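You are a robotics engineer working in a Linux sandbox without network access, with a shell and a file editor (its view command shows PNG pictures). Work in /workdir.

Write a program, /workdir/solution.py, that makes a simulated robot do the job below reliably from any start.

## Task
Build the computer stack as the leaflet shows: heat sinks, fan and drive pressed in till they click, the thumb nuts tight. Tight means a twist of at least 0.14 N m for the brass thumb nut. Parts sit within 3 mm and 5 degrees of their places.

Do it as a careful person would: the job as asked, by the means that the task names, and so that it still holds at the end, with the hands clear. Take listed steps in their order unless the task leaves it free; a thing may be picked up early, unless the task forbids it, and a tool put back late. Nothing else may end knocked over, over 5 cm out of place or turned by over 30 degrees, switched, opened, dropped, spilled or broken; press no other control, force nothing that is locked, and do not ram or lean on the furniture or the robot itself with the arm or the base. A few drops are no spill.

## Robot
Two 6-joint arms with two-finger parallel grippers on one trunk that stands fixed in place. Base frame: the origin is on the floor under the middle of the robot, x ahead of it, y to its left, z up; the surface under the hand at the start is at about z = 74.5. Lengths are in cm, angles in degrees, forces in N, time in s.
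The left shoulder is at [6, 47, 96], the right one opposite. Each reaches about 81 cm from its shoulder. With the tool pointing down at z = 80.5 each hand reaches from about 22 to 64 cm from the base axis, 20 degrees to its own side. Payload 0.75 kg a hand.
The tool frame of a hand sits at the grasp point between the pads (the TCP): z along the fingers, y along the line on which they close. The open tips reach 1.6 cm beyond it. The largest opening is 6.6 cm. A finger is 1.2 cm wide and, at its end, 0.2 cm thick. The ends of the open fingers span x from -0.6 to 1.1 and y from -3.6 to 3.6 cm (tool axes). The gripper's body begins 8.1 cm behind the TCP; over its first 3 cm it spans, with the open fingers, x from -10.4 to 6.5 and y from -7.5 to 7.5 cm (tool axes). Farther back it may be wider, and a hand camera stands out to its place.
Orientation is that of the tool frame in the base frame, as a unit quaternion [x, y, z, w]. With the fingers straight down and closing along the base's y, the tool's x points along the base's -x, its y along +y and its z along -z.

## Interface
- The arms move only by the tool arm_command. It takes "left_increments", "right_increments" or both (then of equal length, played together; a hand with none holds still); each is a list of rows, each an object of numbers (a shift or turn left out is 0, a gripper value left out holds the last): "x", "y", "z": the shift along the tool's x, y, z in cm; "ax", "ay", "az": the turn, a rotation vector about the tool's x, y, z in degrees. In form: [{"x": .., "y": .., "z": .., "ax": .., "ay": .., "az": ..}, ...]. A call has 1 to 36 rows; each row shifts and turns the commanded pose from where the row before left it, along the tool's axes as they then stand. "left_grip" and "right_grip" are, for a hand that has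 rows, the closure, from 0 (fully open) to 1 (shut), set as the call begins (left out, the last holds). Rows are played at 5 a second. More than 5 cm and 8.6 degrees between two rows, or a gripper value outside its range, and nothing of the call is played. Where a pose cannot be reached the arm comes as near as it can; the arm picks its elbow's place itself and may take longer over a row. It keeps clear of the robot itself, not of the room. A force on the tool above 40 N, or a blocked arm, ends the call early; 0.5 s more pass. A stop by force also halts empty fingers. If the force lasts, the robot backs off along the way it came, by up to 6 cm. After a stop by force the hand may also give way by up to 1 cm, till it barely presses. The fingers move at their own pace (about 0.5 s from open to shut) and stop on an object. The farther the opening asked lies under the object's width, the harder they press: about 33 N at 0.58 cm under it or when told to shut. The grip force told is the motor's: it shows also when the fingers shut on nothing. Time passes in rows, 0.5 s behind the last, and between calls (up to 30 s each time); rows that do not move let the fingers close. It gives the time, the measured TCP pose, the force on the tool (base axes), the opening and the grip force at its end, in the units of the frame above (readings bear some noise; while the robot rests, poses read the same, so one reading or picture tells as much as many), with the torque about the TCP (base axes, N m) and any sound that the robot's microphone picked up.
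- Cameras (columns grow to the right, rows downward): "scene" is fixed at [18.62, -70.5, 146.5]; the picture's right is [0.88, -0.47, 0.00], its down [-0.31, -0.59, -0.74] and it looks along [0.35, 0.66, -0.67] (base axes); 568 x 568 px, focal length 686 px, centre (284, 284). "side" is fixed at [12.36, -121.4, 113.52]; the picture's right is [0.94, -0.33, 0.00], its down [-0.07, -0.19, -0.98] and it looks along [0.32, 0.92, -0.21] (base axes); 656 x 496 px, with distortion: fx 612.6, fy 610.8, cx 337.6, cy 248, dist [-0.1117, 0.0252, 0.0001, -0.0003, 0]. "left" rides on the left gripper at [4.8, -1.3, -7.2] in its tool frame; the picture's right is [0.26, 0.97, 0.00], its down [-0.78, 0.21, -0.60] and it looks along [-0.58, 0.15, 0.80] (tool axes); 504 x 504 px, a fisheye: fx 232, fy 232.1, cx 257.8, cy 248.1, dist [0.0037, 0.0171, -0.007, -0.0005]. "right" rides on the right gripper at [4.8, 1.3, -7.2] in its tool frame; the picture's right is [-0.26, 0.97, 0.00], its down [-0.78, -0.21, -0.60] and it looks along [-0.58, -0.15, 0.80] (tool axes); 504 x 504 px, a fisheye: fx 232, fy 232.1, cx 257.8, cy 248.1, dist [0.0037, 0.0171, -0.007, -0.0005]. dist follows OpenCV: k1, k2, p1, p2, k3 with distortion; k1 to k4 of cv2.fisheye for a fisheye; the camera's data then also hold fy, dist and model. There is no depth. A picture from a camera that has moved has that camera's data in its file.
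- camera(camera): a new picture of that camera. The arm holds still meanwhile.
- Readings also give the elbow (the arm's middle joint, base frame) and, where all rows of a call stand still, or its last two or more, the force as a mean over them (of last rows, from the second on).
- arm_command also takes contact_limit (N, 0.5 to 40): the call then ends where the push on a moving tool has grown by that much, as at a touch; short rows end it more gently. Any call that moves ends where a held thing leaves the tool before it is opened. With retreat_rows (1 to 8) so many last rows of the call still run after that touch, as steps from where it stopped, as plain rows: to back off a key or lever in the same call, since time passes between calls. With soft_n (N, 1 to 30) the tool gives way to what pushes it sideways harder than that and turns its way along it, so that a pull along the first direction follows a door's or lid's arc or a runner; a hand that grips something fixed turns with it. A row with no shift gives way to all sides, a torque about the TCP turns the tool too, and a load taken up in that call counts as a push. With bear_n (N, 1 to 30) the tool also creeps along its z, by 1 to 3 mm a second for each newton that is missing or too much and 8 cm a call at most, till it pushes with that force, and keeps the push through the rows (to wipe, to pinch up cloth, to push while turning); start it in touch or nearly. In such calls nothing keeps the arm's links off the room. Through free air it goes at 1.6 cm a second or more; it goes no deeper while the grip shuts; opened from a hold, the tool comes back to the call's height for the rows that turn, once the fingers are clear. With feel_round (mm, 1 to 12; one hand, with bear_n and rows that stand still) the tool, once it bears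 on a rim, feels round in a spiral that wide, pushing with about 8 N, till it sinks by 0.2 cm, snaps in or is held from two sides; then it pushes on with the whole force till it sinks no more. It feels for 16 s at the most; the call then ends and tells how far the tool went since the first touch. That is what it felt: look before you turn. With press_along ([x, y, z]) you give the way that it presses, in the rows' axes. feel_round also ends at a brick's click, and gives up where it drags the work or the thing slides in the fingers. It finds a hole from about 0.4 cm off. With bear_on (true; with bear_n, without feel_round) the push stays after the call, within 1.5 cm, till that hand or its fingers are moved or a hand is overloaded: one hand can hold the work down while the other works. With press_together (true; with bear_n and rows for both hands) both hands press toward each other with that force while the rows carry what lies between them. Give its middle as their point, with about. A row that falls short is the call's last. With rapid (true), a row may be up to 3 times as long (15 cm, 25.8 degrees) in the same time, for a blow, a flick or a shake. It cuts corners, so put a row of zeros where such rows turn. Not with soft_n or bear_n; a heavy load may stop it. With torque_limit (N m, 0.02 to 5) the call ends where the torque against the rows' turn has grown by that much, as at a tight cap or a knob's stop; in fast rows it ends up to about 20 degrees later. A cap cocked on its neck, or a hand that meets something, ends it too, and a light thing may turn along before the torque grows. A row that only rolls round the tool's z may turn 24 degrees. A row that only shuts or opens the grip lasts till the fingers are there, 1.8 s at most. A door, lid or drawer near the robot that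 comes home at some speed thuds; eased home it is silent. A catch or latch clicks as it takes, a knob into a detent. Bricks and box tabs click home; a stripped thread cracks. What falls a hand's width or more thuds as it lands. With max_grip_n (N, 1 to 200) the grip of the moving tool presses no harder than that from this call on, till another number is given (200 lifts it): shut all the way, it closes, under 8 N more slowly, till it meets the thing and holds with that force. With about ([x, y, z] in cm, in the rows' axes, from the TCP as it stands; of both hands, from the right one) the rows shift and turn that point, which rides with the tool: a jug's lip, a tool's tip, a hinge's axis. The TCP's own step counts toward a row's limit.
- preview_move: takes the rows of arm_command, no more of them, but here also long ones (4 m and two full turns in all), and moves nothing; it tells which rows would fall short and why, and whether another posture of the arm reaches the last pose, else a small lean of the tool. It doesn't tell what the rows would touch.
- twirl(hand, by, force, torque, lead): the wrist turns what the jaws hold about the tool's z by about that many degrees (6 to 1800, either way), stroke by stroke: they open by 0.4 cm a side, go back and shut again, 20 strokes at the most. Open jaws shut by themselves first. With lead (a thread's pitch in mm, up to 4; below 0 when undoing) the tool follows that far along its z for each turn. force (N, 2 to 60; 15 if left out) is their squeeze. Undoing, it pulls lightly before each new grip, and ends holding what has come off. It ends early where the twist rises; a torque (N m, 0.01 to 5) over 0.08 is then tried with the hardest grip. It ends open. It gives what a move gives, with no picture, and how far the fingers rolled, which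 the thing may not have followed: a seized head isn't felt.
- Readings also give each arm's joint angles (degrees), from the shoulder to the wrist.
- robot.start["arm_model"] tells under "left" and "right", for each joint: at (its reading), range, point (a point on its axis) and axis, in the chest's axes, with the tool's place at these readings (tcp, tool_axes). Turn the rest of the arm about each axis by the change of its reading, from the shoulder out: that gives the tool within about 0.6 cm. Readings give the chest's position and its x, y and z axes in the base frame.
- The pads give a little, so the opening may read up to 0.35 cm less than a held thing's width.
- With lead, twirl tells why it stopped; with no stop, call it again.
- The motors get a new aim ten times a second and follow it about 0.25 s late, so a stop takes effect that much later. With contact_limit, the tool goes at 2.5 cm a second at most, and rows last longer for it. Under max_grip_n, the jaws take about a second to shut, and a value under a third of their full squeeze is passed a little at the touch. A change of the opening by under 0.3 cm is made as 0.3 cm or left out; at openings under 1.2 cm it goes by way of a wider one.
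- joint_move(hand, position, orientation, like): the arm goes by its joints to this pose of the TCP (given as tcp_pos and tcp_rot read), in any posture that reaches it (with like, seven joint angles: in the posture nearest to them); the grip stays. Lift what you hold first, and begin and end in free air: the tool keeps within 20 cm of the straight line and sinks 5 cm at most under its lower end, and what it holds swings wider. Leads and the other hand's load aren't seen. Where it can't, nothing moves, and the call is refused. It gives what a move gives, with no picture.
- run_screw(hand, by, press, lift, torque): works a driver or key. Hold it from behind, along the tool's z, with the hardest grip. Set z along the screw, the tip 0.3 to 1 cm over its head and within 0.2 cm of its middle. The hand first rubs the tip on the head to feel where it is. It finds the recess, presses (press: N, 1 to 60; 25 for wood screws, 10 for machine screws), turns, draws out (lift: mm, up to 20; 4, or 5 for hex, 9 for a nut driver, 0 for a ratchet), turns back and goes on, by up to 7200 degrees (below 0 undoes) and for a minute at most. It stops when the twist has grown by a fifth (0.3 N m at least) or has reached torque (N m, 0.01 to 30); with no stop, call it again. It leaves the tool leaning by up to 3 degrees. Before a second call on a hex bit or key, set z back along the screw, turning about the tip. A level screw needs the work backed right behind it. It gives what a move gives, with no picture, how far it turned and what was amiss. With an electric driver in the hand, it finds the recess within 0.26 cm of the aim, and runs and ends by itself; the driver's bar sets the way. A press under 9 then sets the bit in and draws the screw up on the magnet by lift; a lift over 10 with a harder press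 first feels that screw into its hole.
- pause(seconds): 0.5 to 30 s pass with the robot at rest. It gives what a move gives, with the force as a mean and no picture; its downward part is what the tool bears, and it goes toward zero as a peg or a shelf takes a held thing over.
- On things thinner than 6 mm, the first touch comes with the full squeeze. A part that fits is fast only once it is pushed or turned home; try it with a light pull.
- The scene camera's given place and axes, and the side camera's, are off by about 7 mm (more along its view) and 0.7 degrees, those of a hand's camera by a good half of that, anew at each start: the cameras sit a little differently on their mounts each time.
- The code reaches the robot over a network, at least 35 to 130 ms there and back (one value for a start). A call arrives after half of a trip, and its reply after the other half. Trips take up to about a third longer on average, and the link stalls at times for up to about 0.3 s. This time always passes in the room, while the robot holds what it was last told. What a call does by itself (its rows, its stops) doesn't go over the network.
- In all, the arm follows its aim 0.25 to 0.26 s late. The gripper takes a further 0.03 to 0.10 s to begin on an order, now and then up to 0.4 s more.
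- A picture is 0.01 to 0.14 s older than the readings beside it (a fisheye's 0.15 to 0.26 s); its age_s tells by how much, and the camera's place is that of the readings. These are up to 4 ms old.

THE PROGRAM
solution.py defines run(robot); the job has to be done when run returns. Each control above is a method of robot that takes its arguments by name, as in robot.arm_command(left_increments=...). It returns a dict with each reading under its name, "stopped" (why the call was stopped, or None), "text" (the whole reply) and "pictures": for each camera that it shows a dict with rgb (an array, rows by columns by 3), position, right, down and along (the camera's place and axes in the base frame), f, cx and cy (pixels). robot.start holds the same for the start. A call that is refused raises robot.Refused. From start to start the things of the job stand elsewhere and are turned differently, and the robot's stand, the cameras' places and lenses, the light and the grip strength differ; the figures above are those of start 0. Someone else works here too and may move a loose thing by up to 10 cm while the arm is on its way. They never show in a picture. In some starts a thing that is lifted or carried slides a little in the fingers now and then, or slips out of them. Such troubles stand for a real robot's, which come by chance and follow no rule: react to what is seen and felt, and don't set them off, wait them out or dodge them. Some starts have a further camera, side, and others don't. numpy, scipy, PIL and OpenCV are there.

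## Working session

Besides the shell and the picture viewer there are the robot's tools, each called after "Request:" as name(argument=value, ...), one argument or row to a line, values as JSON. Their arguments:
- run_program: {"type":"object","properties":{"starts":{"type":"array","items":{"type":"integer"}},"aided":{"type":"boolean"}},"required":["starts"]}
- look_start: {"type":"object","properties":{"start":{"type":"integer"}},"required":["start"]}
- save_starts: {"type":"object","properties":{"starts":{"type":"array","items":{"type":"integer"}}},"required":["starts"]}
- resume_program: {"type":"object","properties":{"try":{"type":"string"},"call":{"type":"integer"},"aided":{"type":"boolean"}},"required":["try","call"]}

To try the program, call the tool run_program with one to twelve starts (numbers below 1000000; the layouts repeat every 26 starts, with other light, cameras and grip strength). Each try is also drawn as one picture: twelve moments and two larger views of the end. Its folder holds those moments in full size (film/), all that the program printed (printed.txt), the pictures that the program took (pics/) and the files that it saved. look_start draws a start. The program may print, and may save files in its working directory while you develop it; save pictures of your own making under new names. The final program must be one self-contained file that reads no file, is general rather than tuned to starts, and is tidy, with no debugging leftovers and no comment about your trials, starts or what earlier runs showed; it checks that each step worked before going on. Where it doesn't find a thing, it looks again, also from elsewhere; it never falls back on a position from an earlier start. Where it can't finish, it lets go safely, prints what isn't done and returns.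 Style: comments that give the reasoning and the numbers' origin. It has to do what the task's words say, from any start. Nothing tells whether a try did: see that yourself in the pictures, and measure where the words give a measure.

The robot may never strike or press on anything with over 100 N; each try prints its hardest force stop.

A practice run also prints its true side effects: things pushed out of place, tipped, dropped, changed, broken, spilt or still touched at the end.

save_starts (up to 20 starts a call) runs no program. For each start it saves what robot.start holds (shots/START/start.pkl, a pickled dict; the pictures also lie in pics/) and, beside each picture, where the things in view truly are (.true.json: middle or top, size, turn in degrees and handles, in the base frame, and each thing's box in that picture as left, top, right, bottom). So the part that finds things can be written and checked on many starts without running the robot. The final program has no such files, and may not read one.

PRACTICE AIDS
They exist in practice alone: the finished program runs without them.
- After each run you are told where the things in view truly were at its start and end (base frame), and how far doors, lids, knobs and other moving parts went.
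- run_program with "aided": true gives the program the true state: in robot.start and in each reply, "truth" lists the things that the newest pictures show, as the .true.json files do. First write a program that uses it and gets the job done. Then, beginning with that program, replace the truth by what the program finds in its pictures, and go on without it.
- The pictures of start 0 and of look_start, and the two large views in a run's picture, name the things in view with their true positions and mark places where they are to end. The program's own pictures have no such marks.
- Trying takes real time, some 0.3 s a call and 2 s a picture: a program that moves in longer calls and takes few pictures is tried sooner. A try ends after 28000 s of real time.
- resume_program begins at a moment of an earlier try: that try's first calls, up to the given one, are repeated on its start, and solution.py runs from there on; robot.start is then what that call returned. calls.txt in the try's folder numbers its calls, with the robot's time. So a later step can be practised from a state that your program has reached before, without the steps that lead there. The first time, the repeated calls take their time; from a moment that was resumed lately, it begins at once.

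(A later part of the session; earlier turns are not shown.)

```bash
cd /workdir && cat src/doc.txt src/a_geometry.py src/c_models.py
```

```text
"""Builds the computer stack as the leaflet shows it.

The hand cameras map the table. Edge models of the parts, fitted to the pictures,
give the parts' poses and at the same time the errors of the arms. The left arm
pulls the frame within its reach and builds; parts that lie too far off are first
set down nearer. Each part is measured in the fingers before it goes in.
"""
from itertools import product

import cv2
import numpy as np
from scipy import ndimage
from scipy.linalg import block_diag
from scipy.spatial.transform import Rotation

# ---------------------------------------------------------------------------
# Poses: 4 x 4 matrices, lengths in cm
# ---------------------------------------------------------------------------

DEG = np.pi / 180
UP = np.array([0.0, 0.0, 1.0])


def turn(vector):
    """The rotation matrix of a rotation vector in radians."""
    return cv2.Rodrigues(np.asarray(vector, float))[0]


def turn_vector(rotation):
    return Rotation.from_matrix(rotation).as_rotvec()


def about_z(degrees):
    return turn([0, 0, degrees * DEG])


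def pose(rotation=np.eye(3), place=(0, 0, 0)):
    matrix = np.eye(4)
    matrix[:3, :3] = rotation
    matrix[:3, 3] = place
    return matrix


def shift(x=0.0, y=0.0, z=0.0):
    return pose(place=(x, y, z))


def inverse(matrix):
    return pose(matrix[:3, :3].T, -matrix[:3, :3].T @ matrix[:3, 3])


def squared_up(matrix):
    """The same pose with the rounding errors taken out of its rotation."""
    return pose(Rotation.from_matrix(matrix[:3, :3]).as_matrix(), matrix[:3, 3])


def apply(matrix, points):
    return np.asarray(points, float) @ matrix[:3, :3].T + matrix[:3, 3]


def from_twist(twist):
    """A pose from three shifts and a rotation vector."""
    return pose(turn(twist[3:]), twist[:3])


def to_twist(matrix):
    return np.r_[matrix[:3, 3], turn_vector(matrix[:3, :3])]


def spread(shifts, turns):
    """A twist's covariance from deviations in cm and degrees (each one number or three)."""
    return np.diag(np.r_[np.broadcast_to(shifts, 3), np.broadcast_to(turns, 3) * DEG] ** 2)


def in_own_axes(doubt, where):
    """A covariance given in the base's axes, in those of a pose."""
    both = block_diag(where[:3, :3], where[:3, :3])
    return both.T @ doubt @ both


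def unit(vectors):
    vectors = np.asarray(vectors, float)
    return vectors / (np.linalg.norm(vectors, axis=-1, keepdims=True) + 1e-12)


def length(vector):
    return float(np.linalg.norm(vector))


def wrap(degrees, period=360):
    return (degrees + period / 2) % period - period / 2


def heading(vector):
    return float(np.arctan2(vector[1], vector[0]) / DEG)


def angle_between(a, b):
    return float(np.arccos(np.clip(unit(a) @ unit(b), -1, 1)) / DEG)


def turn_between(a, b):
    """The angle in degrees by which two poses are turned against each other."""
    return length(turn_vector(a[:3, :3].T @ b[:3, :3])) / DEG


def swing(a, b):
    """The shortest rotation that takes direction a to direction b."""
    return turn(unit(np.cross(a, b)) * angle_between(a, b) * DEG)
# ---------------------------------------------------------------------------
# The parts. Sizes are in cm, measured by fitting these models to close-ups.
# Each part's origin lies in the middle of its underside. The frame's x runs to
# the right in the leaflet, with the orange stripe in front (at -y).
# ---------------------------------------------------------------------------

PLATE_TOP = 1.13
POST_TOP = 7.42
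POSTS = [(-5.6, -2.2), (5.6, -2.2), (-5.6, 2.2), (5.6, 2.2)]
STUDS = [(-3.8, -2.3), (2.0, -2.3), (-3.8, 2.3), (2.0, 2.3)]
BOARD = 0.16                      # thickness of the two circuit boards
MAIN_LEVEL = PLATE_TOP + 0.55     # undersides above the table, once built
ADDON_LEVEL = PLATE_TOP + 3.0
PANEL_LEVEL = ADDON_LEVEL + BOARD + 2.2


def frame_model():
    model = Model()
    model.rectangle(0, 0, PLATE_TOP, 7.5, 4.2, BRIGHT, corner=0.6)
    model.block(0, 0, 0, PLATE_TOP, 7.5, 4.2)
    model.rectangle(0, -3.645, PLATE_TOP, 6.58, 0.335, WARM)
    for x, y in POSTS:
        model.rod(x, y, PLATE_TOP + 0.3, POST_TOP - 0.5, 0.275, DARK, count=14)
        model.drum(x, y, PLATE_TOP, POST_TOP - 0.4, 0.275)
        model.circle(x, y, POST_TOP, 0.19, EITHER, count=10)
    for x, y in STUDS:
        model.drum(x, y, PLATE_TOP, MAIN_LEVEL, 0.29)
        for z in (PLATE_TOP, MAIN_LEVEL - 0.05):
            model.circle(x, y, z, 0.29, WARM, count=12, weight=0.7)
    return model


def add_socket(model, x, y, height, half_x, half_y):
    """A white rim, 0.225 thick, on a board."""
    model.rectangle(x, y, BOARD + height, half_x, half_y, BRIGHT)
    model.rectangle(x, y, BOARD + height, half_x - 0.225, half_y - 0.225, DARK, weight=0.4)
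    for side in (-1, 1):
        model.block(x + side * (half_x - 0.11), y, BOARD, BOARD + height, 0.11, half_y)
        model.block(x, y + side * (half_y - 0.11), BOARD, BOARD + height, half_x, 0.11)


def main_model():
    model = Model()
    model.rectangle(0, 0, BOARD, 4.4, 2.9, DARK, corner=0.4)
    model.block(0, 0, 0, BOARD, 4.4, 2.9)
    for x, y in STUDS:
        model.circle(x, y, BOARD, 0.324, WARM + BRIGHT / 2, count=12)
    add_socket(model, -1.0, 1.0, 0.5, 1.55, 1.55)
    add_socket(model, 3.2, 0.2, 0.5, 0.95, 0.95)
    for x, half, height in ((-2.55, 0.8, 1.35), (-0.85, 0.7, 1.55), (0.75, 0.7, 1.55)):
        model.rectangle(x, -2.1, BOARD + height, half, 0.8, BRIGHT)
        model.block(x, -2.1, BOARD, BOARD + height, half, 0.8)
    return model


def addon_model():
    model = Model()
    model.rectangle(0, 0, BOARD, 6.4, 2.95, PURPLE, corner=0.4)
    model.block(0, 0, 0, BOARD, 6.4, 2.95)
    for x, y in POSTS:
        model.circle(x, y, BOARD, 0.496, YELLOW, count=14)
        model.circle(x, y, BOARD, 0.32, DARK / 2 - YELLOW, count=12)
    model.circle(-2.3, 0, BOARD, 1.738, YELLOW, count=36)
    add_socket(model, -2.3, 0, 0.4, 2.25, 2.25)
    add_socket(model, 2.7, 0, 0.4, 1.35, 2.35)
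    model.block(0.6, 0, BOARD, BOARD + 0.82, 0.25, 1.8)
    return model


def slots_model():
    """The panel's slots. Over the frame's plate, which is as white, they show better than it."""
    model = Model()
    for x, side in product(np.arange(-5, 6) * 0.7, (-1, 1)):
        edge = x + side * 0.133
        model.line((edge, -1.4, 0.3), (edge, 1.4, 0.3), (-side, 0, 0), DARK, 0.7, count=5)
        model.line((x - 0.03, side * 1.66, 0.3), (x + 0.03, side * 1.66, 0.3),
                   (0, -side, 0), DARK, count=1)
    return model


def panel_model():
    model = slots_model()
    model.rectangle(0, 0, 0.3, 6.4, 2.95, BRIGHT, corner=0.4)
    model.block(0, 0, 0, 0.3, 6.4, 2.95)
    for x, y in POSTS:
        model.circle(x, y, 0.3, 0.335, DARK, count=14)
    return model


def spacer_model(height, look):
    model = Model(step=0.17)
    model.tube(0.7, 0.32, height, look, look)
    return model


def nut_model():
    """A knurled head on a narrow collar. Its top may glare white, and its bore be lit."""
    head, model = Model(step=0.17), Model()
    head.tube(0.955, 0.305, 0.9, WARM + DARK / 2, EITHER, bore_weight=0.4)
    model.include(head, z=0.3)
    model.drum(0, 0, 0, 0.3, 0.55)
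    return model


def finned_model(half_x, half_y, height, look, teeth, foot=0.0):
    """A block with pins or fins. The drive's stands on a black board, its foot."""
    body, model = Model(step=0.15), Model()
    body.box(half_x, half_y, height - foot, look, teeth=teeth)
    model.include(body, z=foot)
    model.solids[:, 2] = 0
    return model


def fan_model():
    model = Model()
    model.box(2.0, 2.0, 1.2, DARK, corner=0.25)
    model.circle(0, 0, 1.2, 0.68, BRIGHT, count=24)
    for x in (-1.6, 1.6):
        for y in (-1.6, 1.6):
            model.circle(x, y, 1.2, 0.14, DARK, count=6, weight=0.5)
    return model


# The fingers are V-shaped blades. Their ends are 1 cm wide, and the middle of
# an end lies a little toward the camera from the tool's axis.
TIP = 1.64
PAD_X = 0.36
FULL_OPENING = 6.6


def finger_model(opening):
    """The three edges of each finger that its camera sees against the room."""
    model = Model()
    for side in (-1, 1):
        inner = side * opening / 2
        model.line((0.76, inner, TIP), (-0.04, inner, TIP), (0, side, -1), DARK, 2, count=8)
        model.line((-0.12, inner, TIP), (-2.546, inner + side * 0.672, -5), (1, 0, 0), DARK,
                   count=40)
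        model.line((0.845, inner + side * 0.234, TIP), (1.575, inner + side * 1.796, -2),
                   (-1, 0, 0), DARK, count=25)
    return model


def finger_hulls(opening):
    """Corners of convex pieces, in the tool's axes, that cover the fingers."""
    blade = [(0.85, 0, TIP), (0.85, 0.24, TIP), (-0.12, 0, TIP), (-0.12, 0.24, TIP),
             (-2.8, 0.7, -5.7), (-2.8, 2.6, -5.7), (1.95, 0.55, -3.8), (1.95, 2.6, -3.8)]
    knuckle = [(x, y, z) for x, z in ((1.7, -3.7), (2.7, -4.2), (3.1, -5.2), (2.7, -8.5),
                                      (-2.5, -8.5), (-2.5, -5.5)) for y in (0.6, 3.0)]
    return [(np.array(piece) + (0, opening / 2, 0)) * (1, side, 1)
            for piece in (blade, knuckle) for side in (-1, 1)]


class Kind:
    """A sort of thing: its model, its size, how many there are and how it repeats.

    period is the turn in degrees after which it looks the same (0 if round).
    colour names its class of pixels, and hues the range its blob's hue lies in.
    """

    def __init__(self, name, model, size, count, period, colour=None, hues=(-180, 180)):
        self.name, self.model, self.size = name, model, np.array(size, float)
        self.count, self.period, self.colour, self.hues = count, period, colour, hues


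FRAME = Kind("frame", frame_model(), (15, 8.4, POST_TOP), 1, 360, "warm", (12, 39))
MAIN = Kind("main board", main_model(), (8.8, 5.8, 1.7), 1, 360, "dark")
ADDON = Kind("add-on board", addon_model(), (12.8, 5.9, 1.0), 1, 360, "purple")
PANEL = Kind("top panel", panel_model(), (12.8, 5.9, 0.3), 1, 180, "striped")
FAN = Kind("fan", fan_model(), (4, 4, 1.2), 1, 90, "dark")
DRIVE = Kind("drive", finned_model(1.1, 2.1, 1.2, RED, (5, 0), 0.18), (2.2, 4.2, 1.2), 1, 180,
             "red")
LARGE_SINK = Kind("large heat sink", finned_model(1.3, 1.3, 1.6, BLUE, (7, 7)), (2.6, 2.6, 1.6), 1,
                  90, "blue")
SMALL_SINK = Kind("small heat sink", finned_model(0.7, 0.7, 1.4, WARM, (4, 4)), (1.4, 1.4, 1.4), 1,
                  90, "warm", (10, 28))
LONG_SPACER = Kind("long spacer", spacer_model(3.0, DARK), (1.4, 1.4, 3.0), 4, 0, "dark")
SHORT_SPACER = Kind("short spacer", spacer_model(2.2, YELLOW), (1.4, 1.4, 2.2), 4, 0,
                    "warm", (38, 70))
NUT = Kind("thumb nut", nut_model(), (1.9, 1.9, 1.2), 4, 0, "warm", (28, 48))
BOARDS = (MAIN, ADDON, PANEL)
SPACERS = (LONG_SPACER, SHORT_SPACER)
SMALL_PARTS = (FAN, DRIVE, LARGE_SINK, SMALL_SINK, LONG_SPACER, SHORT_SPACER, NUT)
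KINDS = (FRAME, ADDON, PANEL, MAIN) + SMALL_PARTS
SNAPPING = (LARGE_SINK, SMALL_SINK, FAN, DRIVE)

# The leaflet's steps: the part, its place in the frame's axes, and the height at which its
# underside meets the pins, the socket's rim or the post that guides it there.
ON_MAIN, ON_ADDON = MAIN_LEVEL + BOARD, ADDON_LEVEL + BOARD
STEPS = ([(MAIN, (0, 0, MAIN_LEVEL), MAIN_LEVEL + 0.5),
          (LARGE_SINK, (-1.0, 1.0, ON_MAIN + 0.1), ON_MAIN + 0.5),
          (SMALL_SINK, (3.2, 0.2, ON_MAIN + 0.1), ON_MAIN + 0.5)]
         + [(LONG_SPACER, (x, y, PLATE_TOP), POST_TOP) for x, y in POSTS]
         + [(ADDON, (0, 0, ADDON_LEVEL), POST_TOP),
            (FAN, (-2.3, 0, ON_ADDON), ON_ADDON + 0.4),
            (DRIVE, (2.7, 0, ON_ADDON), ON_ADDON + 0.4)]
         + [(SHORT_SPACER, (x, y, ON_ADDON), POST_TOP) for x, y in POSTS]
         + [(PANEL, (0, 0, PANEL_LEVEL), POST_TOP)]
         + [(NUT, (x, y, PANEL_LEVEL + 0.3), POST_TOP) for x, y in POSTS])
```

```bash
cd /workdir && cat src/h_plan.py
```

```text
# ---------------------------------------------------------------------------
# Planning: grasps, free places and ways that touch nothing
# ---------------------------------------------------------------------------

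# The left arm builds, because the boards wait on its side. With the fingers straight down
# it can work, and hover over the posts, up to this distance from its shoulder.
UPRIGHT_REACH = 57.0

# How high above a part's underside the fingers' ends take it. They stay above the sockets'
# rims (0.5 and 0.4 cm) and reach 0.5 cm below the long boards.
GRIP_HEIGHT = {MAIN: 0.95, ADDON: -0.5, PANEL: -0.45, FAN: 0.62, DRIVE: 0.62, LARGE_SINK: 0.85,
               SMALL_SINK: 0.75, LONG_SPACER: 1.9, SHORT_SPACER: 1.2, NUT: 0.5}
PLAY = 1.2   # how much wider than a thing the fingers open round it
OVER_POSTS = POST_TOP + 1.3   # the height at which a part's underside passes over the frame


def hand_points(opening):
    """Points on the fingers and on the gripper's body, in the tool's axes."""
    depth, along, across = np.meshgrid([0, 0.3, 0.6, 1, 1.5, 2, 2.6, 3.3, 4, 4.8, 5.6, 6.5],
                                       np.linspace(0, 1, 8), np.linspace(0, 1, 4))
    finger = np.stack([-0.12 - 0.365 * depth + along * (0.97 + 0.565 * depth),
                       opening / 2 + 0.1 * depth + across * (0.24 + 0.33 * depth),
                       TIP - depth], -1).reshape(-1, 3)
    body = np.stack(np.meshgrid(np.linspace(-10.4, 6.5, 12), np.linspace(-7.5, 7.5, 11),
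                                [-8.1, -12, -16]), -1).reshape(-1, 3)
    outside = (body[:, 2] > -9) | (np.abs(body[:, 0] + 1.95) > 8)
    return np.vstack([finger, finger * (1, -1, 1), body[outside]])


def load_points(load):
    """Points on a held thing, in the tool's axes."""
    if load is None:
        return np.zeros((0, 3))
    shares = np.stack(np.meshgrid(*[np.linspace(-0.5, 0.5, 9)] * 2, [0, 1]), -1).reshape(-1, 3)
    return apply(load.pose, shares * load.kind.size)


def distances(mask):
    """For each cell, the distance to the nearest one of a mask."""
    return cv2.distanceTransform((~mask).astype(np.uint8), cv2.DIST_L2, 5) * CELL


class Obstacles:
    """The height of everything on the table, widened by a near, a fair and a good margin."""

    MARGINS, COSTS = (0.25, 0.5, 1.25), (40, 4, 1.5)

    def __init__(self, scene, but=(), also=()):
        self.heights = scene.floor.heights.copy()
        for thing in but:
            # What a thing rests on, the rack or the peg plate, isn't in the way of its grasp.
            # If nothing else helps, the fingers also feel their way down beside those.
            if thing.kind is MAIN or not thing.on_table or thing.setbacks > 1:
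                self.heights[(distances(footprint(thing)) < 2.5) & (self.heights < 2)] = 0
        for thing in [*scene.map.things, *also]:
            if thing not in but:
                raise_heights(self.heights, thing.model, thing.pose)
        # Nothing is set down beyond the tape, nor round a lost frame. That may have been
        # moved by 10 cm, and reaches 9 cm from its middle.
        self.taboo = ~scene.floor.own
        if scene.frame_is_lost():
            self.taboo |= np.linalg.norm(GRID - scene.frame_was[:2], axis=-1) < 19
        self.layers = np.dstack([cv2.dilate(self.heights, disc(margin / CELL))
                                 for margin in self.MARGINS])

    def cost(self, tool, points):
        points = apply(tool, points)
        depths = (at_cells(self.layers, points) + TABLE - points[:, 2:]).max(0)
        return np.clip(depths / 0.3 + 0.3, 0, 1) @ self.COSTS

    def safe_height(self, tool, points):
        """The TCP's height at which the points pass 1 cm over everything."""
        points = apply(tool, points)
        return tool[2, 3] + 1.0 + (at_cells(self.layers, points)[:, 2] + TABLE - points[:, 2]).max()

    def spots(self, kind, builder, keep_out):
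        """Free places for a part, 1.5 cm apart, with a cost for crowded and for far ones."""
        room = np.minimum(distances((self.heights > 0) | self.taboo), distances(keep_out) + 1.5)
        room = room[::6, ::6].ravel() - length(kind.size[:2]) / 2
        spots = GRID[::6, ::6].reshape(-1, 2)
        reach = np.linalg.norm(spots - builder.shoulder[:2], axis=1)
        costs = 1.5 * np.maximum(3.5 - room, 0) + np.where(reach < UPRIGHT_REACH - 1, 0, reach / 3)
        usable = (room > (0.6 if kind in BOARDS else 1.2)) & (reach > 28) & (reach < 66)
        return spots[usable], costs[usable]


class Option:
    """A pose for an arm's tool, the width between its fingers there, and its cost."""

    def __init__(self, arm, tool, width, cost):
        self.arm, self.tool, self.width, self.cost = arm, tool, width, cost

    @property
    def opening(self):
        return min(self.width + PLAY, FULL_OPENING)


def best_option(options, obstacles, limit=30, sequel=None):
    """The cheapest option, with the costs of its clearance, posture and sequel; or None.

    Those three costs together must stay under the limit.
    """
    best = None
    for option in sorted(options, key=lambda option: option.cost):
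        allowed = min(limit, best.cost - option.cost) if best else limit
        if allowed <= 0:
            break
        if option.arm.reaches(option.tool):
            more = obstacles.cost(option.tool, hand_points(option.opening))
            if more < allowed:
                more += option.arm.strain(option.tool)
            if more < allowed and sequel:
                more += sequel(option)
            if more < allowed:
                option.cost += more
                best = option
    return best


def pinch(stance, yaw, lean=0.0, side=0.0):
    """The tool's pose with the middle between the fingers' ends at a stance's origin."""
    rotation = tool_rotation(yaw, lean, side)
    # A leaning pad meets an upright side a little behind its end.
    return stance @ pose(rotation, -rotation @ (PAD_X, 0, TIP) + (
        about_z(yaw) @ (0.3 * np.sin(lean * DEG), 0, 0)))


def board_grasps(thing, builder):
    stance = thing.pose @ shift(z=GRIP_HEIGHT[thing.kind])
    if thing.kind is MAIN:
        # The board lies too flat for its edges, so it is taken by its ports: across the
        # middle one if possible, else across the right one or along all three.
        for x, along, width, cost in ((-0.85, 0, 1.6, 0), (0.75, 0, 1.6, 2), (-0.95, 90, 4.8, 3)):
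            for yaw, lean, side in product((0, 180), range(-32, 33, 8), range(-20, 21, 5)):
                tool = pinch(stance @ shift(x, -2.1), along + yaw, lean, side)
                yield Option(builder, tool, width, cost + (abs(lean) + 3 * abs(side)) / 8
                             + angle_between(tool[:3, 2], -UP) / 20)
    else:
        for yaw, lean, side in product((0, 180), range(-16, 17, 4), (0, -2.5, 2.5, -5, 5)):
            yield Option(builder, pinch(stance, yaw, lean, side), thing.kind.size[1],
                         (abs(lean) + 3 * abs(side)) / 4)


def lying_grasps(thing, arms, yaws=(0, 180), leans=(-35, -30, 55, 60), cost=8):
    """Grasps of a tube that has fallen over.

    The usual ones lean so far, one way or the other, that the hand can turn it upright.
    """
    stance = pose(about_z(heading(thing.pose[:3, 2])), thing.middle - 0.15 * UP)
    return [Option(arm, pinch(stance, yaw, lean), thing.kind.size[2 if yaw % 180 else 0],
                   cost + abs(lean) / 20 + 2 * (yaw % 180 > 0))
            for arm, yaw, lean in product(arms, yaws, leans)]


def part_grasps(thing, arms, spots, spot_costs):
    """Upright grasps of the building arm are the cheapest; all others go by way of a spot."""
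    kind = thing.kind
    if thing.lying:
        # If it is hemmed in, it is first laid down where there is more room.
        yield from lying_grasps(thing, arms)
        yield from lying_grasps(thing, arms, range(0, 360, 90), range(-15, 26, 10), 35)
        return
    for arm, lean in product(arms, (0, -10, *range(8, 51, 6))):
        # The part is set down with the lean with which it was taken, which adds to the reach.
        near = np.linalg.norm(spots - arm.shoulder[:2], axis=1) < (
            ARM_LENGTH - 2 + HAND_LENGTH * np.sin(abs(lean) * DEG))
        detour = 6 + abs(lean) / 10 + spot_costs[near].min(initial=40)
        height = max(GRIP_HEIGHT[kind], 0.25 + 0.5 * np.sin(abs(lean) * DEG))
        for yaw in range(0, 360, 15):
            askew = abs(wrap(yaw, 90)) if kind.period else 0
            width = np.abs(about_z(yaw)[:2, 1]) @ kind.size[:2] if kind.period else kind.size[0]
            tool = pinch(thing.pose @ shift(z=height), yaw, lean)
            if arm is arms[0] and lean == askew == 0:
                # The wrist is to spin a nut, so that is taken near the wrist's axis.
                yield Option(arm, tool @ shift((PAD_X - 0.08) * (kind is NUT)), width, 0)
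            elif askew < (20 if kind is DRIVE else 40):
                yield Option(arm, tool, width, detour + askew / 4)


def favour(options, near, tried):
    """Adds costs for turning away from the pose near, if given, and for repeating failed tries."""
    def alike(a, b):
        # The trace of the turn between them is 1 + 2 cos of its angle, here of 18 degrees.
        return (a[:3, :3] * b[:3, :3]).sum() > 2.9

    for option in options:
        option.cost += 10 * sum(alike(tool, option.tool) for tool in tried)
        option.cost += 8 * (near is not None and not alike(near, option.tool))
        yield option


def best_grasp(scene, thing, keep_out=NOWHERE, but=(), also=(), near=None, place=None):
    """The best way to take a thing, or None. Other things may be thought away, or added.

    If it is to go to a place in the frame, a grasp must also let the hand get there.
    """
    def seating(grasp):
        load = Load(thing, inverse(grasp.tool) @ thing.pose, grasp.width)
        if grasp.arm is not arms[0] or not load.sits_well:
            return 0
        seat = best_seat(grasp.arm, load, frames[0], place, obstacles)
        return min(seat.cost / 10, 5) if seat else np.inf

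    arms, obstacles = scene.map.arms, Obstacles(scene, (thing, *but), also)
    frames = scene.all_of(FRAME) if place and thing.kind.period else []
    if thing.kind in BOARDS:
        options = board_grasps(thing, arms[0])
    else:
        options = part_grasps(thing, arms, *obstacles.spots(thing.kind, arms[0], keep_out))
    return best_option(favour(options, near, thing.tried), obstacles, sequel=frames and seating)


def best_resting_place(scene, arm, keep_out=NOWHERE):
    """The best way to set the held thing on free table, or None.

    It is to stand upright, or else to lie so that it can be turned upright from there.
    """
    def raising(option):
        tube = Thing(load.kind, load.model, option.tool @ load.pose)
        return 0 if best_option(lying_grasps(tube, scene.map.arms), obstacles, 8) else np.inf

    load, obstacles, arm_at = arm.load, Obstacles(scene), arm.tool[:2, 3]
    rest, stays_lying = np.eye(4), load.origin.lying and load.lean > 63
    if stays_lying:
        rest = shift(*load.kind.size[0] / 2 * UP - load.origin.middle) @ load.origin.pose
    turned = [pose(about_z(yaw)) @ rest @ inverse(load.pose) for yaw in range(0, 360, 30)]
    spots = zip(*obstacles.spots(load.kind, scene.map.arms[0], keep_out))
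    return best_option((Option(arm, shift(*spot, TABLE) @ tool, arm.opening,
                               cost + length(spot - arm_at) / 15)
                        for spot, cost in spots for tool in turned), obstacles,
                       sequel=stays_lying and raising)


def best_seat(arm, load, frame, place, obstacles):
    """The best pose of the tool that puts its load at a place in the frame, or None."""
    options = []
    for yaw in range(0, 360, load.kind.period or 15):
        tool = frame.pose @ pose(about_z(yaw), place) @ inverse(load.pose)
        # The camera should hang over the frame's middle, from where it sees most of it.
        aside = angle_between(tool[:3, 0] * (1, 1, 0), (frame.middle - tool[:3, 3]) * (1, 1, 0))
        option = Option(arm, tool, load.width - 0.3, aside / 60 * (load.kind not in BOARDS))
        option.seat = pose(about_z(yaw), place)
        if arm.reaches(shift(z=OVER_POSTS - place[2]) @ tool):
            options.append(option)
    return best_option(options, obstacles, 200)


def presses(arm, frame, kind, place):
    """The tool's poses with the fingers' ends on the top of a part in its place."""
    top = frame.pose @ shift(*place) @ shift(z=kind.size[2])
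    stance, opening, yaws = top, 0.0, range(0, 360, 15)
    if kind is SMALL_SINK:
        # Its socket lies beyond the studs, so the main board would tip. The other finger
        # holds that down by the large sink, which is 4.2 cm away and 0.2 cm higher.
        stance = top @ pose(turn((0, 3.8 * DEG, 0))) @ shift(-2.1, 0.1)
        opening, yaws = 4.0, (-90, 90)
    for yaw in yaws:
        tool = pinch(stance, yaw)
        yield Option(arm, tool, opening - PLAY, angle_between(tool[:3, 0], arm.tool[:3, 0]) / 60)


def out_of_reach(where, builder):
    """How far the farthest post of a frame at this pose lies beyond the upright reach."""
    posts = apply(where, [(x, y, 0) for x, y in POSTS])
    return np.linalg.norm(posts[:, :2] - builder.shoulder[:2], axis=1).max() - UPRIGHT_REACH


def finished_stack(where):
    """The room that the stack will take at this pose, with 0.5 cm to spare."""
    stack = Thing(FRAME, Model(), where)
    stack.model.block(0, 0, 0, PLATE_TOP, 8.0, 4.7)
    stack.model.block(0, 0, 0, PANEL_LEVEL + 1.5, 7.1, 3.6)
    return stack


def lane(grasp):
    """The table over which the hand, in this grasp, is lower than the finished stack."""
    points = apply(grasp.tool, hand_points(grasp.opening))
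    low = points[points[:, 2] < TABLE + PANEL_LEVEL + 2]
    return fill_hull(np.zeros(NOWHERE.shape, np.uint8), cells(low)) > 0


def pulled(where, post, way):
    """The frame's pose after a post has been pulled some way.

    Friction acts some 7 cm from the frame's middle, so it swings in behind the post.
    """
    for step in np.tile(way / 5, (5, 1)):
        lever = where[:3, :3] @ (*post, 0)
        spin = turn(np.cross(lever, step) / (7.0 ** 2 + lever @ lever))
        where = pose(spin @ where[:3, :3], where[:3, 3] + lever + step - spin @ lever)
    return where


def in_lanes(where, gaps):
    """Whether the stack would stand in a lane. gaps holds the cells' distances from them."""
    outline = [(x, y, 0) for x in np.linspace(-7.1, 7.1, 9) for y in (-3.6, 0, 3.6)]
    return at_cells(gaps, apply(where, outline)).min() < 1.5


class Pull:
    """A straight pull on one post: its way, the frame's pose at its end and the table swept."""

    PLATE = np.array([(-7.5, -4.2, 0), (7.5, -4.2, 0), (7.5, 4.2, 0), (-7.5, 4.2, 0)])

    def __init__(self, grasp, way, end, swept, cost):
        self.grasp, self.way, self.end, self.swept = grasp, way, end, swept > 0
        self.cost, self.parts = grasp.cost + length(way) / 2 + cost, []


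def pulls_along(frame, post, grasp, direction, gaps):
    """The pull in one direction that brings the frame within reach and out of the lanes.

    While it is out of reach, one that leaves it in a lane will also do, and at worst
    a short one that brings it nearer and turns it for the next.
    """
    end, swept = frame.pose, np.zeros(NOWHERE.shape, np.uint8)
    too_far = out_of_reach(end, grasp.arm) > 0
    for gone in range(1, 35):
        end = pulled(end, post, direction)
        # The farther it goes, the less sure its turn is.
        margin = np.sign(Pull.PLATE) * min(0.25 * gone, 1.2)
        fill_hull(swept, cells(apply(end, Pull.PLATE + margin)))
        beyond = out_of_reach(end, grasp.arm) + 1.5
        if beyond < 0 and not in_lanes(end, gaps):
            yield Pull(grasp, direction * gone, end, swept, 0)
            return
        if too_far and (beyond < 0 or gone == 7):
            yield Pull(grasp, direction * gone, end, swept, 100 + 10 * max(beyond, 0))
            too_far = beyond >= 0


def post_grasp(scene, frame, post):
    """The best grasp of a post, as low as the parts on it allow, so that the frame doesn't tip."""
    rest = Thing(FRAME, Model(), frame.pose)
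    rest.model.solids = frame.model.solids[(frame.model.solids[:, :2] != post).any(1)
                                           | (frame.model.solids[:, 3] < POST_TOP - 0.5)]
    obstacles = Obstacles(scene, [frame], [rest])
    level = min(at_cells(obstacles.heights, apply(frame.pose, (*post, 0))) + 1.0, POST_TOP - 0.3)
    capped = any(kind is NUT and place[:2] == post for kind, place, _ in STEPS[:scene.built])
    return best_option([Option(scene.map.arms[0], pinch(frame.pose @ shift(*post, level), yaw, lean),
                               NUT.size[0] if capped else 0.55, lean / 8)
                        for yaw in range(0, 360, 15) for lean in range(0, 36, 5)], obstacles)


def plan_pull(scene, frame, gaps):
    """The best pull, with the parts that lie in its way; or None."""
    others = [(thing, footprint(thing)) for thing in scene.map.things if thing is not frame]
    fixed = scene.floor.heights > 0
    for thing in scene.all_of(FRAME, MAIN):
        fixed &= ~grown(footprint(thing), 1.0 / CELL) | (scene.floor.heights > 1.5)
    fixed |= ~scene.floor.own & ~grown(footprint(frame), 0.5 / CELL)
    inward, best = heading(scene.map.arms[0].shoulder - frame.middle), None
    for post in POSTS:
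        grasp = post_grasp(scene, frame, post)
        for swerve in range(-104, 105, 8) if grasp else ():
            for pull in pulls_along(frame, post, grasp, about_z(inward + swerve)[:, 0], gaps):
                pull.parts = [thing for thing, cover in others if (cover & pull.swept).any()]
                pull.cost += 10 * np.count_nonzero(fixed & pull.swept) * CELL ** 2 + sum(
                    {MAIN: 15, ADDON: np.inf, PANEL: np.inf}.get(thing.kind, 6)
                    for thing in pull.parts)
                if pull.cost < (best.cost if best else np.inf):
                    best = pull
    return best
```

```bash
cd /workdir && cat src/j_job.py
```

```text
# ---------------------------------------------------------------------------
# The job
# ---------------------------------------------------------------------------

CLEAR = TABLE + OVER_POSTS + TIP + 0.7   # a height of the TCP with the fingers over the stack
ROLL_RANGE = 160                         # degrees either way, 15 short of the last joint's stops
TIGHT = 0.14 + 0.04                      # N m: the task's twist and the wrist's friction
AMPLY_TIGHT = 0.255                      # about where the whole frame begins to turn along
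NUT_OPENING = 2.9                        # leaves 0.5 cm on either side of a nut


class Job(Hands):
    """Builds the stack step by step."""

    def __init__(self, robot):
        super().__init__(robot)
        self.snaps_before, self.nut_is_down = 0, False

    def prepare(self):
        """Brings the frame within upright reach, where it shuts no far part off."""
        scene, pulls = self.scene, 0
        for _ in range(20):
            frame = self.find(FRAME)
            grasps = {thing: best_grasp(scene, thing) for thing in scene.all_of(*SMALL_PARTS)}
            lanes = NOWHERE.copy()
            for thing, grasp in grasps.items():
                freed = not grasp and best_grasp(scene, thing, but=[frame])
                if freed:
                    lanes |= lane(freed)
            pull, gaps = None, distances(lanes)
            if out_of_reach(frame.pose, self.builder) > 0 or in_lanes(frame.pose, gaps + 0.7):
                pull = plan_pull(scene, frame, gaps)
            stack = finished_stack(pull.end if pull else frame.pose)
            first = (pull.parts if pull else []) + [
                thing for thing, grasp in grasps.items()
                if grasp and not best_grasp(scene, thing, but=[frame], also=[stack])]
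            NOTE("prepare", pull and (pull.way, pull.cost), [part.kind.name for part in first], lanes.any(), out_of_reach(frame.pose, self.builder))  #DEV
            if first:
                self.relay(first[0], lanes | (distances(pull.swept if pull else NOWHERE) < 1))
            elif pull:
                self.pull(frame, pull)
                pulls += 1
                if pulls % 5 == 0:
                    # That many pulls hint at something on the map that isn't there.
                    self.survey()
            else:
                return

    def pull(self, frame, pull):
        """Pulls the frame by a post, 9 cm at the most, and looks where it has got to."""
        arm, scene, grasp = self.builder, self.scene, pull.grasp
        self.take_turn(arm)
        hold = inverse(frame.pose) @ grasp.tool
        self.travel(arm, at_height(grasp.tool, CLEAR), grasp.opening)
        self.confirm_frame(self.look(arm), frame)
        tool = frame.pose @ hold
        self.go(arm, at_height(tool, TABLE + POST_TOP + TIP + 0.5), step=1.0, learn=0.6)
        self.go(arm, tool, step=1.5, learn=0)
        arm.grip(0)
        before = arm.tool
        if arm.opening > 0.15:
            arm.move(shift(*pull.way * min(1, 9 / length(pull.way))) @ tool, step=0.7, learn=0)
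        gone = arm.tool[:3, 3] - before[:3, 3]
        self.release(arm, grasp.opening, CLEAR - tool[2, 3])
        frame.pose = pulled(frame.pose, apply(hold, (PAD_X, 0, TIP))[:2], gone * (1, 1, 0))
        scene.map.loosen(frame, spread([0.8, 0.8, 0], [0, 0, 7]))
        expected = frame.pose  #DEV
        self.confirm_frame(self.look_at(frame.middle), frame)
        NOTE("pulled", gone, to_twist(inverse(expected) @ frame.pose))  #DEV

    def confirm_frame(self, view, frame):
        if not self.scene.confirm(view, frame):
            raise Trouble("the frame isn't where it was")

    def touched(self, frame):
        """The frame stands loose, so each touch may have shifted it a little."""
        self.scene.map.loosen(frame, spread([0.12, 0.12, 0], [0, 0, 0.8]))

    def fetch(self, kind, place):
        """Gets a part into the building hand, by way of the table where need be."""
        for _ in range(4):
            arm = self.pick(self.find(kind), place=place)
            if arm is self.builder and arm.load.sits_well:
                return
            self.set_down(arm)
        raise Trouble(f"the {kind.name} couldn't be taken upright")

    def sight(self, frame, seat):
        """Looks at the frame and the held part, and returns the tool's pose with that seated."""
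        arm, view = self.builder, self.look(self.builder)
        self.scene.update(view, reach=24)
        if frame.misses or frame not in self.scene.map.things:
            raise Trouble("the frame isn't where it was")
        if not (arm.load.inspect(view) and arm.load.sits_well):
            raise Trouble(f"the {arm.load.kind.name} has slid in the fingers")
        return frame.pose @ seat @ inverse(arm.load.pose)

    def insert(self, frame, place, entry):
        """Lowers the held part into its place, and returns the tool's pose there."""
        arm, kind = self.builder, self.builder.load.kind
        option = best_seat(arm, arm.load, frame, place, Obstacles(self.scene))
        if option is None:
            raise Trouble(f"the {kind.name} can't be brought to its place as it is held")
        NOTE("seat", kind.name, option.cost)  #DEV
        above, depth = shift(z=OVER_POSTS - place[2]), entry - place[2]
        lookout = above @ option.tool
        if kind in BOARDS:
            # A board hides what is under it, so the frame is looked at from beside it.
            lookout = min((shift(*side * lookout[:3, 1] * (1, 1, 0)) @ lookout
                           for side in (-11, 11)), key=lambda where: length(arm.wrist(where)))
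        self.travel(arm, lookout)
        tool = self.sight(frame, option.seat)
        if kind is NUT:
            # It goes on with the wrist wound back, so that the first stroke is a long one.
            spin = pose(about_z(ROLL_RANGE - arm.posture(tool)[5] / DEG))
            option.seat = option.seat @ spin
            tool = frame.pose @ option.seat @ inverse(arm.load.pose)
        if kind in BOARDS or entry < POST_TOP:
            self.go(arm, above @ tool, step=2.5)
        for attempt in range(7):
            if attempt or kind not in SPACERS:
                self.go(arm, shift(z=depth + 1.0) @ tool, step=1.5, learn=0.3 * (not attempt))
                tool = self.sight(frame, option.seat)
            # After two misses the aim circles round, in case the pictures mislead.
            aim = shift(*about_z(137 * attempt) @ (0.03 * attempt * (attempt > 1), 0, 0)) @ tool
            self.settle(arm, shift(z=depth + 0.25) @ aim, 0.07)
            if self.lower(aim, depth):
                return aim
            self.touched(frame)
        self.go(arm, shift(z=depth + 1.0) @ tool, step=1.5, learn=0)
        raise Trouble(f"the {kind.name} doesn't go into its place")

    def lower(self, tool, depth):
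        """Goes down in stages, as long as the part follows. Returns whether it is down."""
        arm, kind = self.builder, self.builder.load.kind
        # The tool ends up to 0.15 cm from its aim; a part that is caught on a post or on a rim
        # holds it at least 0.25 cm higher. Parts that snap rest on their clips, 0.15 cm high
        # at the most, and a nut rests on its thread.
        stages = [(depth - 0.9, 0.28), (depth - 1.6, 0.5), (0.05, 0.5)] if depth > 2 else [
            (0, {MAIN: 0.17, PANEL: 0.17, SMALL_SINK: 0.2, NUT: 0.5}.get(kind, 0.3))]
        for height, allowed in stages:
            self.go(arm, shift(z=height) @ tool, step=0.35 if height > depth - 1 else 0.9,
                    push=5 * (not height), learn=0)
            if kind is PANEL:
                self.wiggle(tool)
            NOTE("gap", kind.name, arm.tool[2, 3] - tool[2, 3] - height, allowed)  #DEV
            if arm.tool[2, 3] - tool[2, 3] > height + allowed:
                return False
        return True

    def wiggle(self, tool):
        """Rocks the held panel to and fro, since one end may be caught on the posts' shoulders.

        Sideways the arm gives by 0.3 cm a newton, so these are gentle nudges.
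        """
        arm = self.builder
        panel, hold = shift(z=-0.15) @ tool @ arm.load.pose, inverse(arm.load.pose)
        nudges = [(2.5, 0, 0), (-2.5, 0, 0), (0, 0.5, 0), (0, -0.5, 0), (0, 0, 0.5), (0, 0, -0.5),
                  (1.5, 0, 0), (-1.5, 0, 0), (0, 0, 0)]
        self.go(arm, *[panel @ pose(about_z(yaw), (x, y, 0)) @ hold
                       for yaw, x, y in nudges for _ in range(2)], step=0.7, learn=0)

    def put_in(self, index):
        """Fetches a step's part and leaves it in its place. A nut is given its first turn."""
        arm, (kind, place, entry) = self.builder, STEPS[index]
        self.fetch(kind, place)
        frame = self.find(FRAME)
        self.take_turn(arm)
        self.snaps_before, self.nut_is_down = self.link.snaps, False
        self.insert(frame, place, entry)
        self.touched(frame)
        self.scene.set_built(index + 1)
        if kind is NUT:
            arm.load = None
            self.stroke()
        self.release(arm, max(arm.opening + 1.0, NUT_OPENING * (kind is NUT)),
                     CLEAR - arm.tool[2, 3])
        arm.grip(FULL_OPENING)

    def check_seat(self, index):
        """Looks for a step's part in its place and returns its pose. Else it is sought again."""
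        kind, place, _ = STEPS[index]
        frame = self.find(FRAME)
        for yaw in (None, 0, 120, -120):
            if yaw is None:
                view = self.look(self.builder)
                if not self.scene.confirm(view, frame):
                    continue
            else:
                view = self.look_at(frame.middle, yaw)
                self.confirm_frame(view, frame)
            in_camera, others = inverse(view.camera) @ frame.pose, frame_model()
            for other, at, _ in STEPS[:index]:
                others.include(other.model, *at, weight=0)
            fit = Fit(view.picture, slots_model() if kind is PANEL else kind.model,
                      in_camera @ shift(*place), spread(0.15, 1.5), [(others, in_camera)]).search()
            NOTE("check", kind.name, fit)  #DEV
            if fit.support > 0.35:
                # A board that lies flat shows no corner more than 0.12 cm high.
                rise = fit.twist[2] + np.abs(fit.twist[[4, 3]]) @ kind.size[:2] / 2
                if kind in BOARDS and rise > 0.17:
                    self.take_back(index, view.camera @ fit.pose, "is caught above its place")
                return view.camera @ fit.pose
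        self.scene.set_built(index)
        self.hints[kind] = frame.middle
        raise Trouble(f"the {kind.name} isn't in its place")

    def take_back(self, index, where, fault):
        """Counts a part that sits badly as loose again, so that it is put in anew."""
        kind = STEPS[index][0]
        self.scene.set_built(index)
        self.scene.map.add(Thing(kind, kind.model, where), spread(0.1, 1))
        raise Trouble(f"the {kind.name} {fault}")

    def press_home(self, index):
        """Presses on a part's top with the fingers' ends, ever harder, until it snaps."""
        arm, (kind, place, _), frame = self.builder, STEPS[index], self.find(FRAME)
        option = best_option(presses(arm, frame, kind, place), Obstacles(self.scene), 200)
        if option is None:
            raise Trouble(f"the {kind.name} can't be reached to press it")
        self.take_turn(arm)
        self.travel(arm, at_height(option.tool, CLEAR), option.opening)
        self.go(arm, shift(z=0.6) @ option.tool, step=1.5, learn=0.6)
        self.go(arm, shift(z=-0.2) @ option.tool, step=0.3, learn=0)
        # A snap takes up to 30 N. The reading holds 3 N of friction, and 40 N stop the arm.
        for push in range(6, 70, 5):
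            done = arm.move(shift(z=-0.4) @ option.tool, step=0.3, push=push, learn=0)
            NOTE("gap", "press", arm.tool[:3, 3] - option.tool[:3, 3], push, arm.reading("force"))  #DEV
            if self.link.snaps > self.snaps_before or arm.reading("force")[2] > 34 or not done:
                break
        self.go(arm, at_height(option.tool, CLEAR), step=1.5, learn=0)
        self.touched(frame)

    def take_nut(self, nut, offset):
        """Winds the wrist back and shuts the fingers on a nut that is on its post.

        The nut comes to lie offset cm from the wrist's axis. Returns where it is.
        """
        arm = self.builder
        arm.move(arm.tool, learn=0)
        arm.roll(arm.reading("joint angles")[-1] - ROLL_RANGE, 23, opening=NUT_OPENING)
        view = self.look(arm)
        # The last push may have turned the whole frame a little.
        fit = max((Fit(view.picture, NUT.model, inverse(view.camera) @ shift(*nut),
                       spread([doubt, doubt, 0.07], 0.5)).search() for doubt in (0.2, 0.6)),
                  key=lambda fit: fit.support)
        NOTE("check", "nut", fit)  #DEV
        # A blurred nut still has a support of 0.3, whereas an empty place has about 0.12.
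        if fit.support < 0.22:
            raise Trouble("the thumb nut isn't between the fingers")
        nut = np.r_[(view.camera @ fit.pose)[:2, 3], nut[2]]
        # The fingers' ends stay midway between the panel and the nut's top.
        rotation = tool_rotation(heading(arm.tool[:3, 0]) + 180)
        tool = pose(rotation, nut + (0.55 + TIP) * UP - offset * rotation[:, 0])
        for _ in range(4):
            if length((arm.tool - tool)[:3, 3] * (1, 1, 0.7)) < 0.11:
                break
            arm.move(tool, step=0.7, learn=0.3)
        NOTE("centred", nut, apply(inverse(arm.tool), nut))  #DEV
        arm.grip(0)
        self.check_nut_held()
        return nut

    def check_nut_held(self):
        if self.builder.opening < NUT.size[0] - 0.4:
            raise Trouble("the thumb nut slipped out of the fingers")

    def stroke(self):
        """Turns the nut as far as the wrist goes. Returns whether it ran freely all the way."""
        arm = self.builder
        done = arm.roll(arm.reading("joint angles")[-1] + ROLL_RANGE, 20, feed=0.1,
                        torque_limit=0.1)
        NOTE("gap", "roll", arm.tool[:3, 3], arm.reading("joint angles")[-1], arm.reading("wrist_torque")[2], arm.opening)  #DEV
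        return done

    def wrench(self):
        """Turns on by up to 40 degrees about the pads' middle. Returns the highest twist read."""
        arm, twists = self.builder, []
        while len(twists) < 4 and max(twists, default=0) < AMPLY_TIGHT:
            arm.roll(10, 5, pivot=PAD_X)
            self.check_nut_held()
            twists.append(arm.reading("wrist_torque")[2])
        NOTE("gap", "wrench", np.array(twists), arm.tool[:3, 3], arm.opening)  #DEV
        return max(twists)

    def turn_home(self, nut):
        """Runs a nut down in long strokes, and tightens it in short ones.

        The fingers slip on the knurl at 0.15 to 0.3 N m, by the grip's strength, so they can't
        strip the thread. Each new hold winds it a little tighter, whereas a longer slip would
        roll the nut out of them.
        """
        twists = []
        for strokes in range(20):
            if not self.nut_is_down:
                # Each stroke takes the nut 0.45 mm down the 3 mm of thread.
                rest = max(0.25 - 0.045 * strokes, 0) * UP
                nut = self.take_nut(nut + rest, 0.06) - rest
                self.nut_is_down, twists = not self.stroke(), []
                self.check_nut_held()
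                continue
            nut = self.take_nut(nut, PAD_X)
            twists.append(self.wrench())
            if sum(int(twist > TIGHT) + int(twist > AMPLY_TIGHT) for twist in twists) >= 4:
                return
            self.nut_is_down = len(twists) < 2 or max(twists[-2:]) > TIGHT - 0.06
        raise Trouble("the thumb nut doesn't get tight")

    def screw_down(self, index):
        arm, frame = self.builder, self.find(FRAME)
        nut = apply(frame.pose, STEPS[index][1])
        self.take_turn(arm)
        wound = arm.posture(pose(DOWN, nut + (0.55 + TIP) * UP))
        wound[5] = ROLL_RANGE * DEG
        tool = arm.forward(wound)[0]
        self.travel(arm, at_height(tool, CLEAR), NUT_OPENING)
        self.go(arm, shift(z=1.2) @ tool, step=1.0, learn=0.6)
        try:
            self.turn_home(nut)
        finally:
            self.release(arm, NUT_OPENING, CLEAR - arm.tool[2, 3])
            self.scene.map.loosen(frame, NUDGE)
            arm.synchronise()
            arm.grip(FULL_OPENING)

    def do_step(self, index):
        kind = STEPS[index][0]
        if self.scene.built == index:
            if not index or out_of_reach(self.find(FRAME).pose, self.builder) > 1.0:
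                self.prepare()
            self.put_in(index)
        self.check_seat(index)
        if kind in SNAPPING and self.link.snaps == self.snaps_before:
            self.press_home(index)
            if self.link.snaps == self.snaps_before:
                self.take_back(index, self.check_seat(index), "didn't click")
        if kind is NUT:
            self.screw_down(index)
            self.check_seat(index)

    def empty_hands(self):
        for arm in self.arms:
            if arm.load:
                self.set_down(arm)

    def attempt(self, name, action, *arguments):
        """Tries an action with empty hands, eight times at the most. Returns whether it worked."""
        for _ in range(8):
            try:
                self.empty_hands()
                action(*arguments)
                return True
            except Trouble as trouble:
                print(f"{name}: {trouble}")
                NOTE("trouble", str(trouble))  #DEV
        return False

    def build(self, done=0):
        ready = self.attempt("waking", self.wake) and self.attempt("looking round", self.survey)
        self.carry_on(ready, done)  #DEV
    def carry_on(self, ready, done):  #DEV
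        while ready and done < len(STEPS):
            NOTE("step", self, done)  #DEV
            ready = self.attempt(STEPS[done][0].name, self.do_step, done)
            done += ready
        NOTE("step", self, done)  #DEV
        NOTE("audit", self, done)  #DEV
        for arm in self.arms:
            self.attempt("parking", self.park, arm)
        if done < len(STEPS):
            print("not done:", ", ".join(kind.name for kind, _, _ in STEPS[done:]))


def run(robot):
    Job(robot).build()
```

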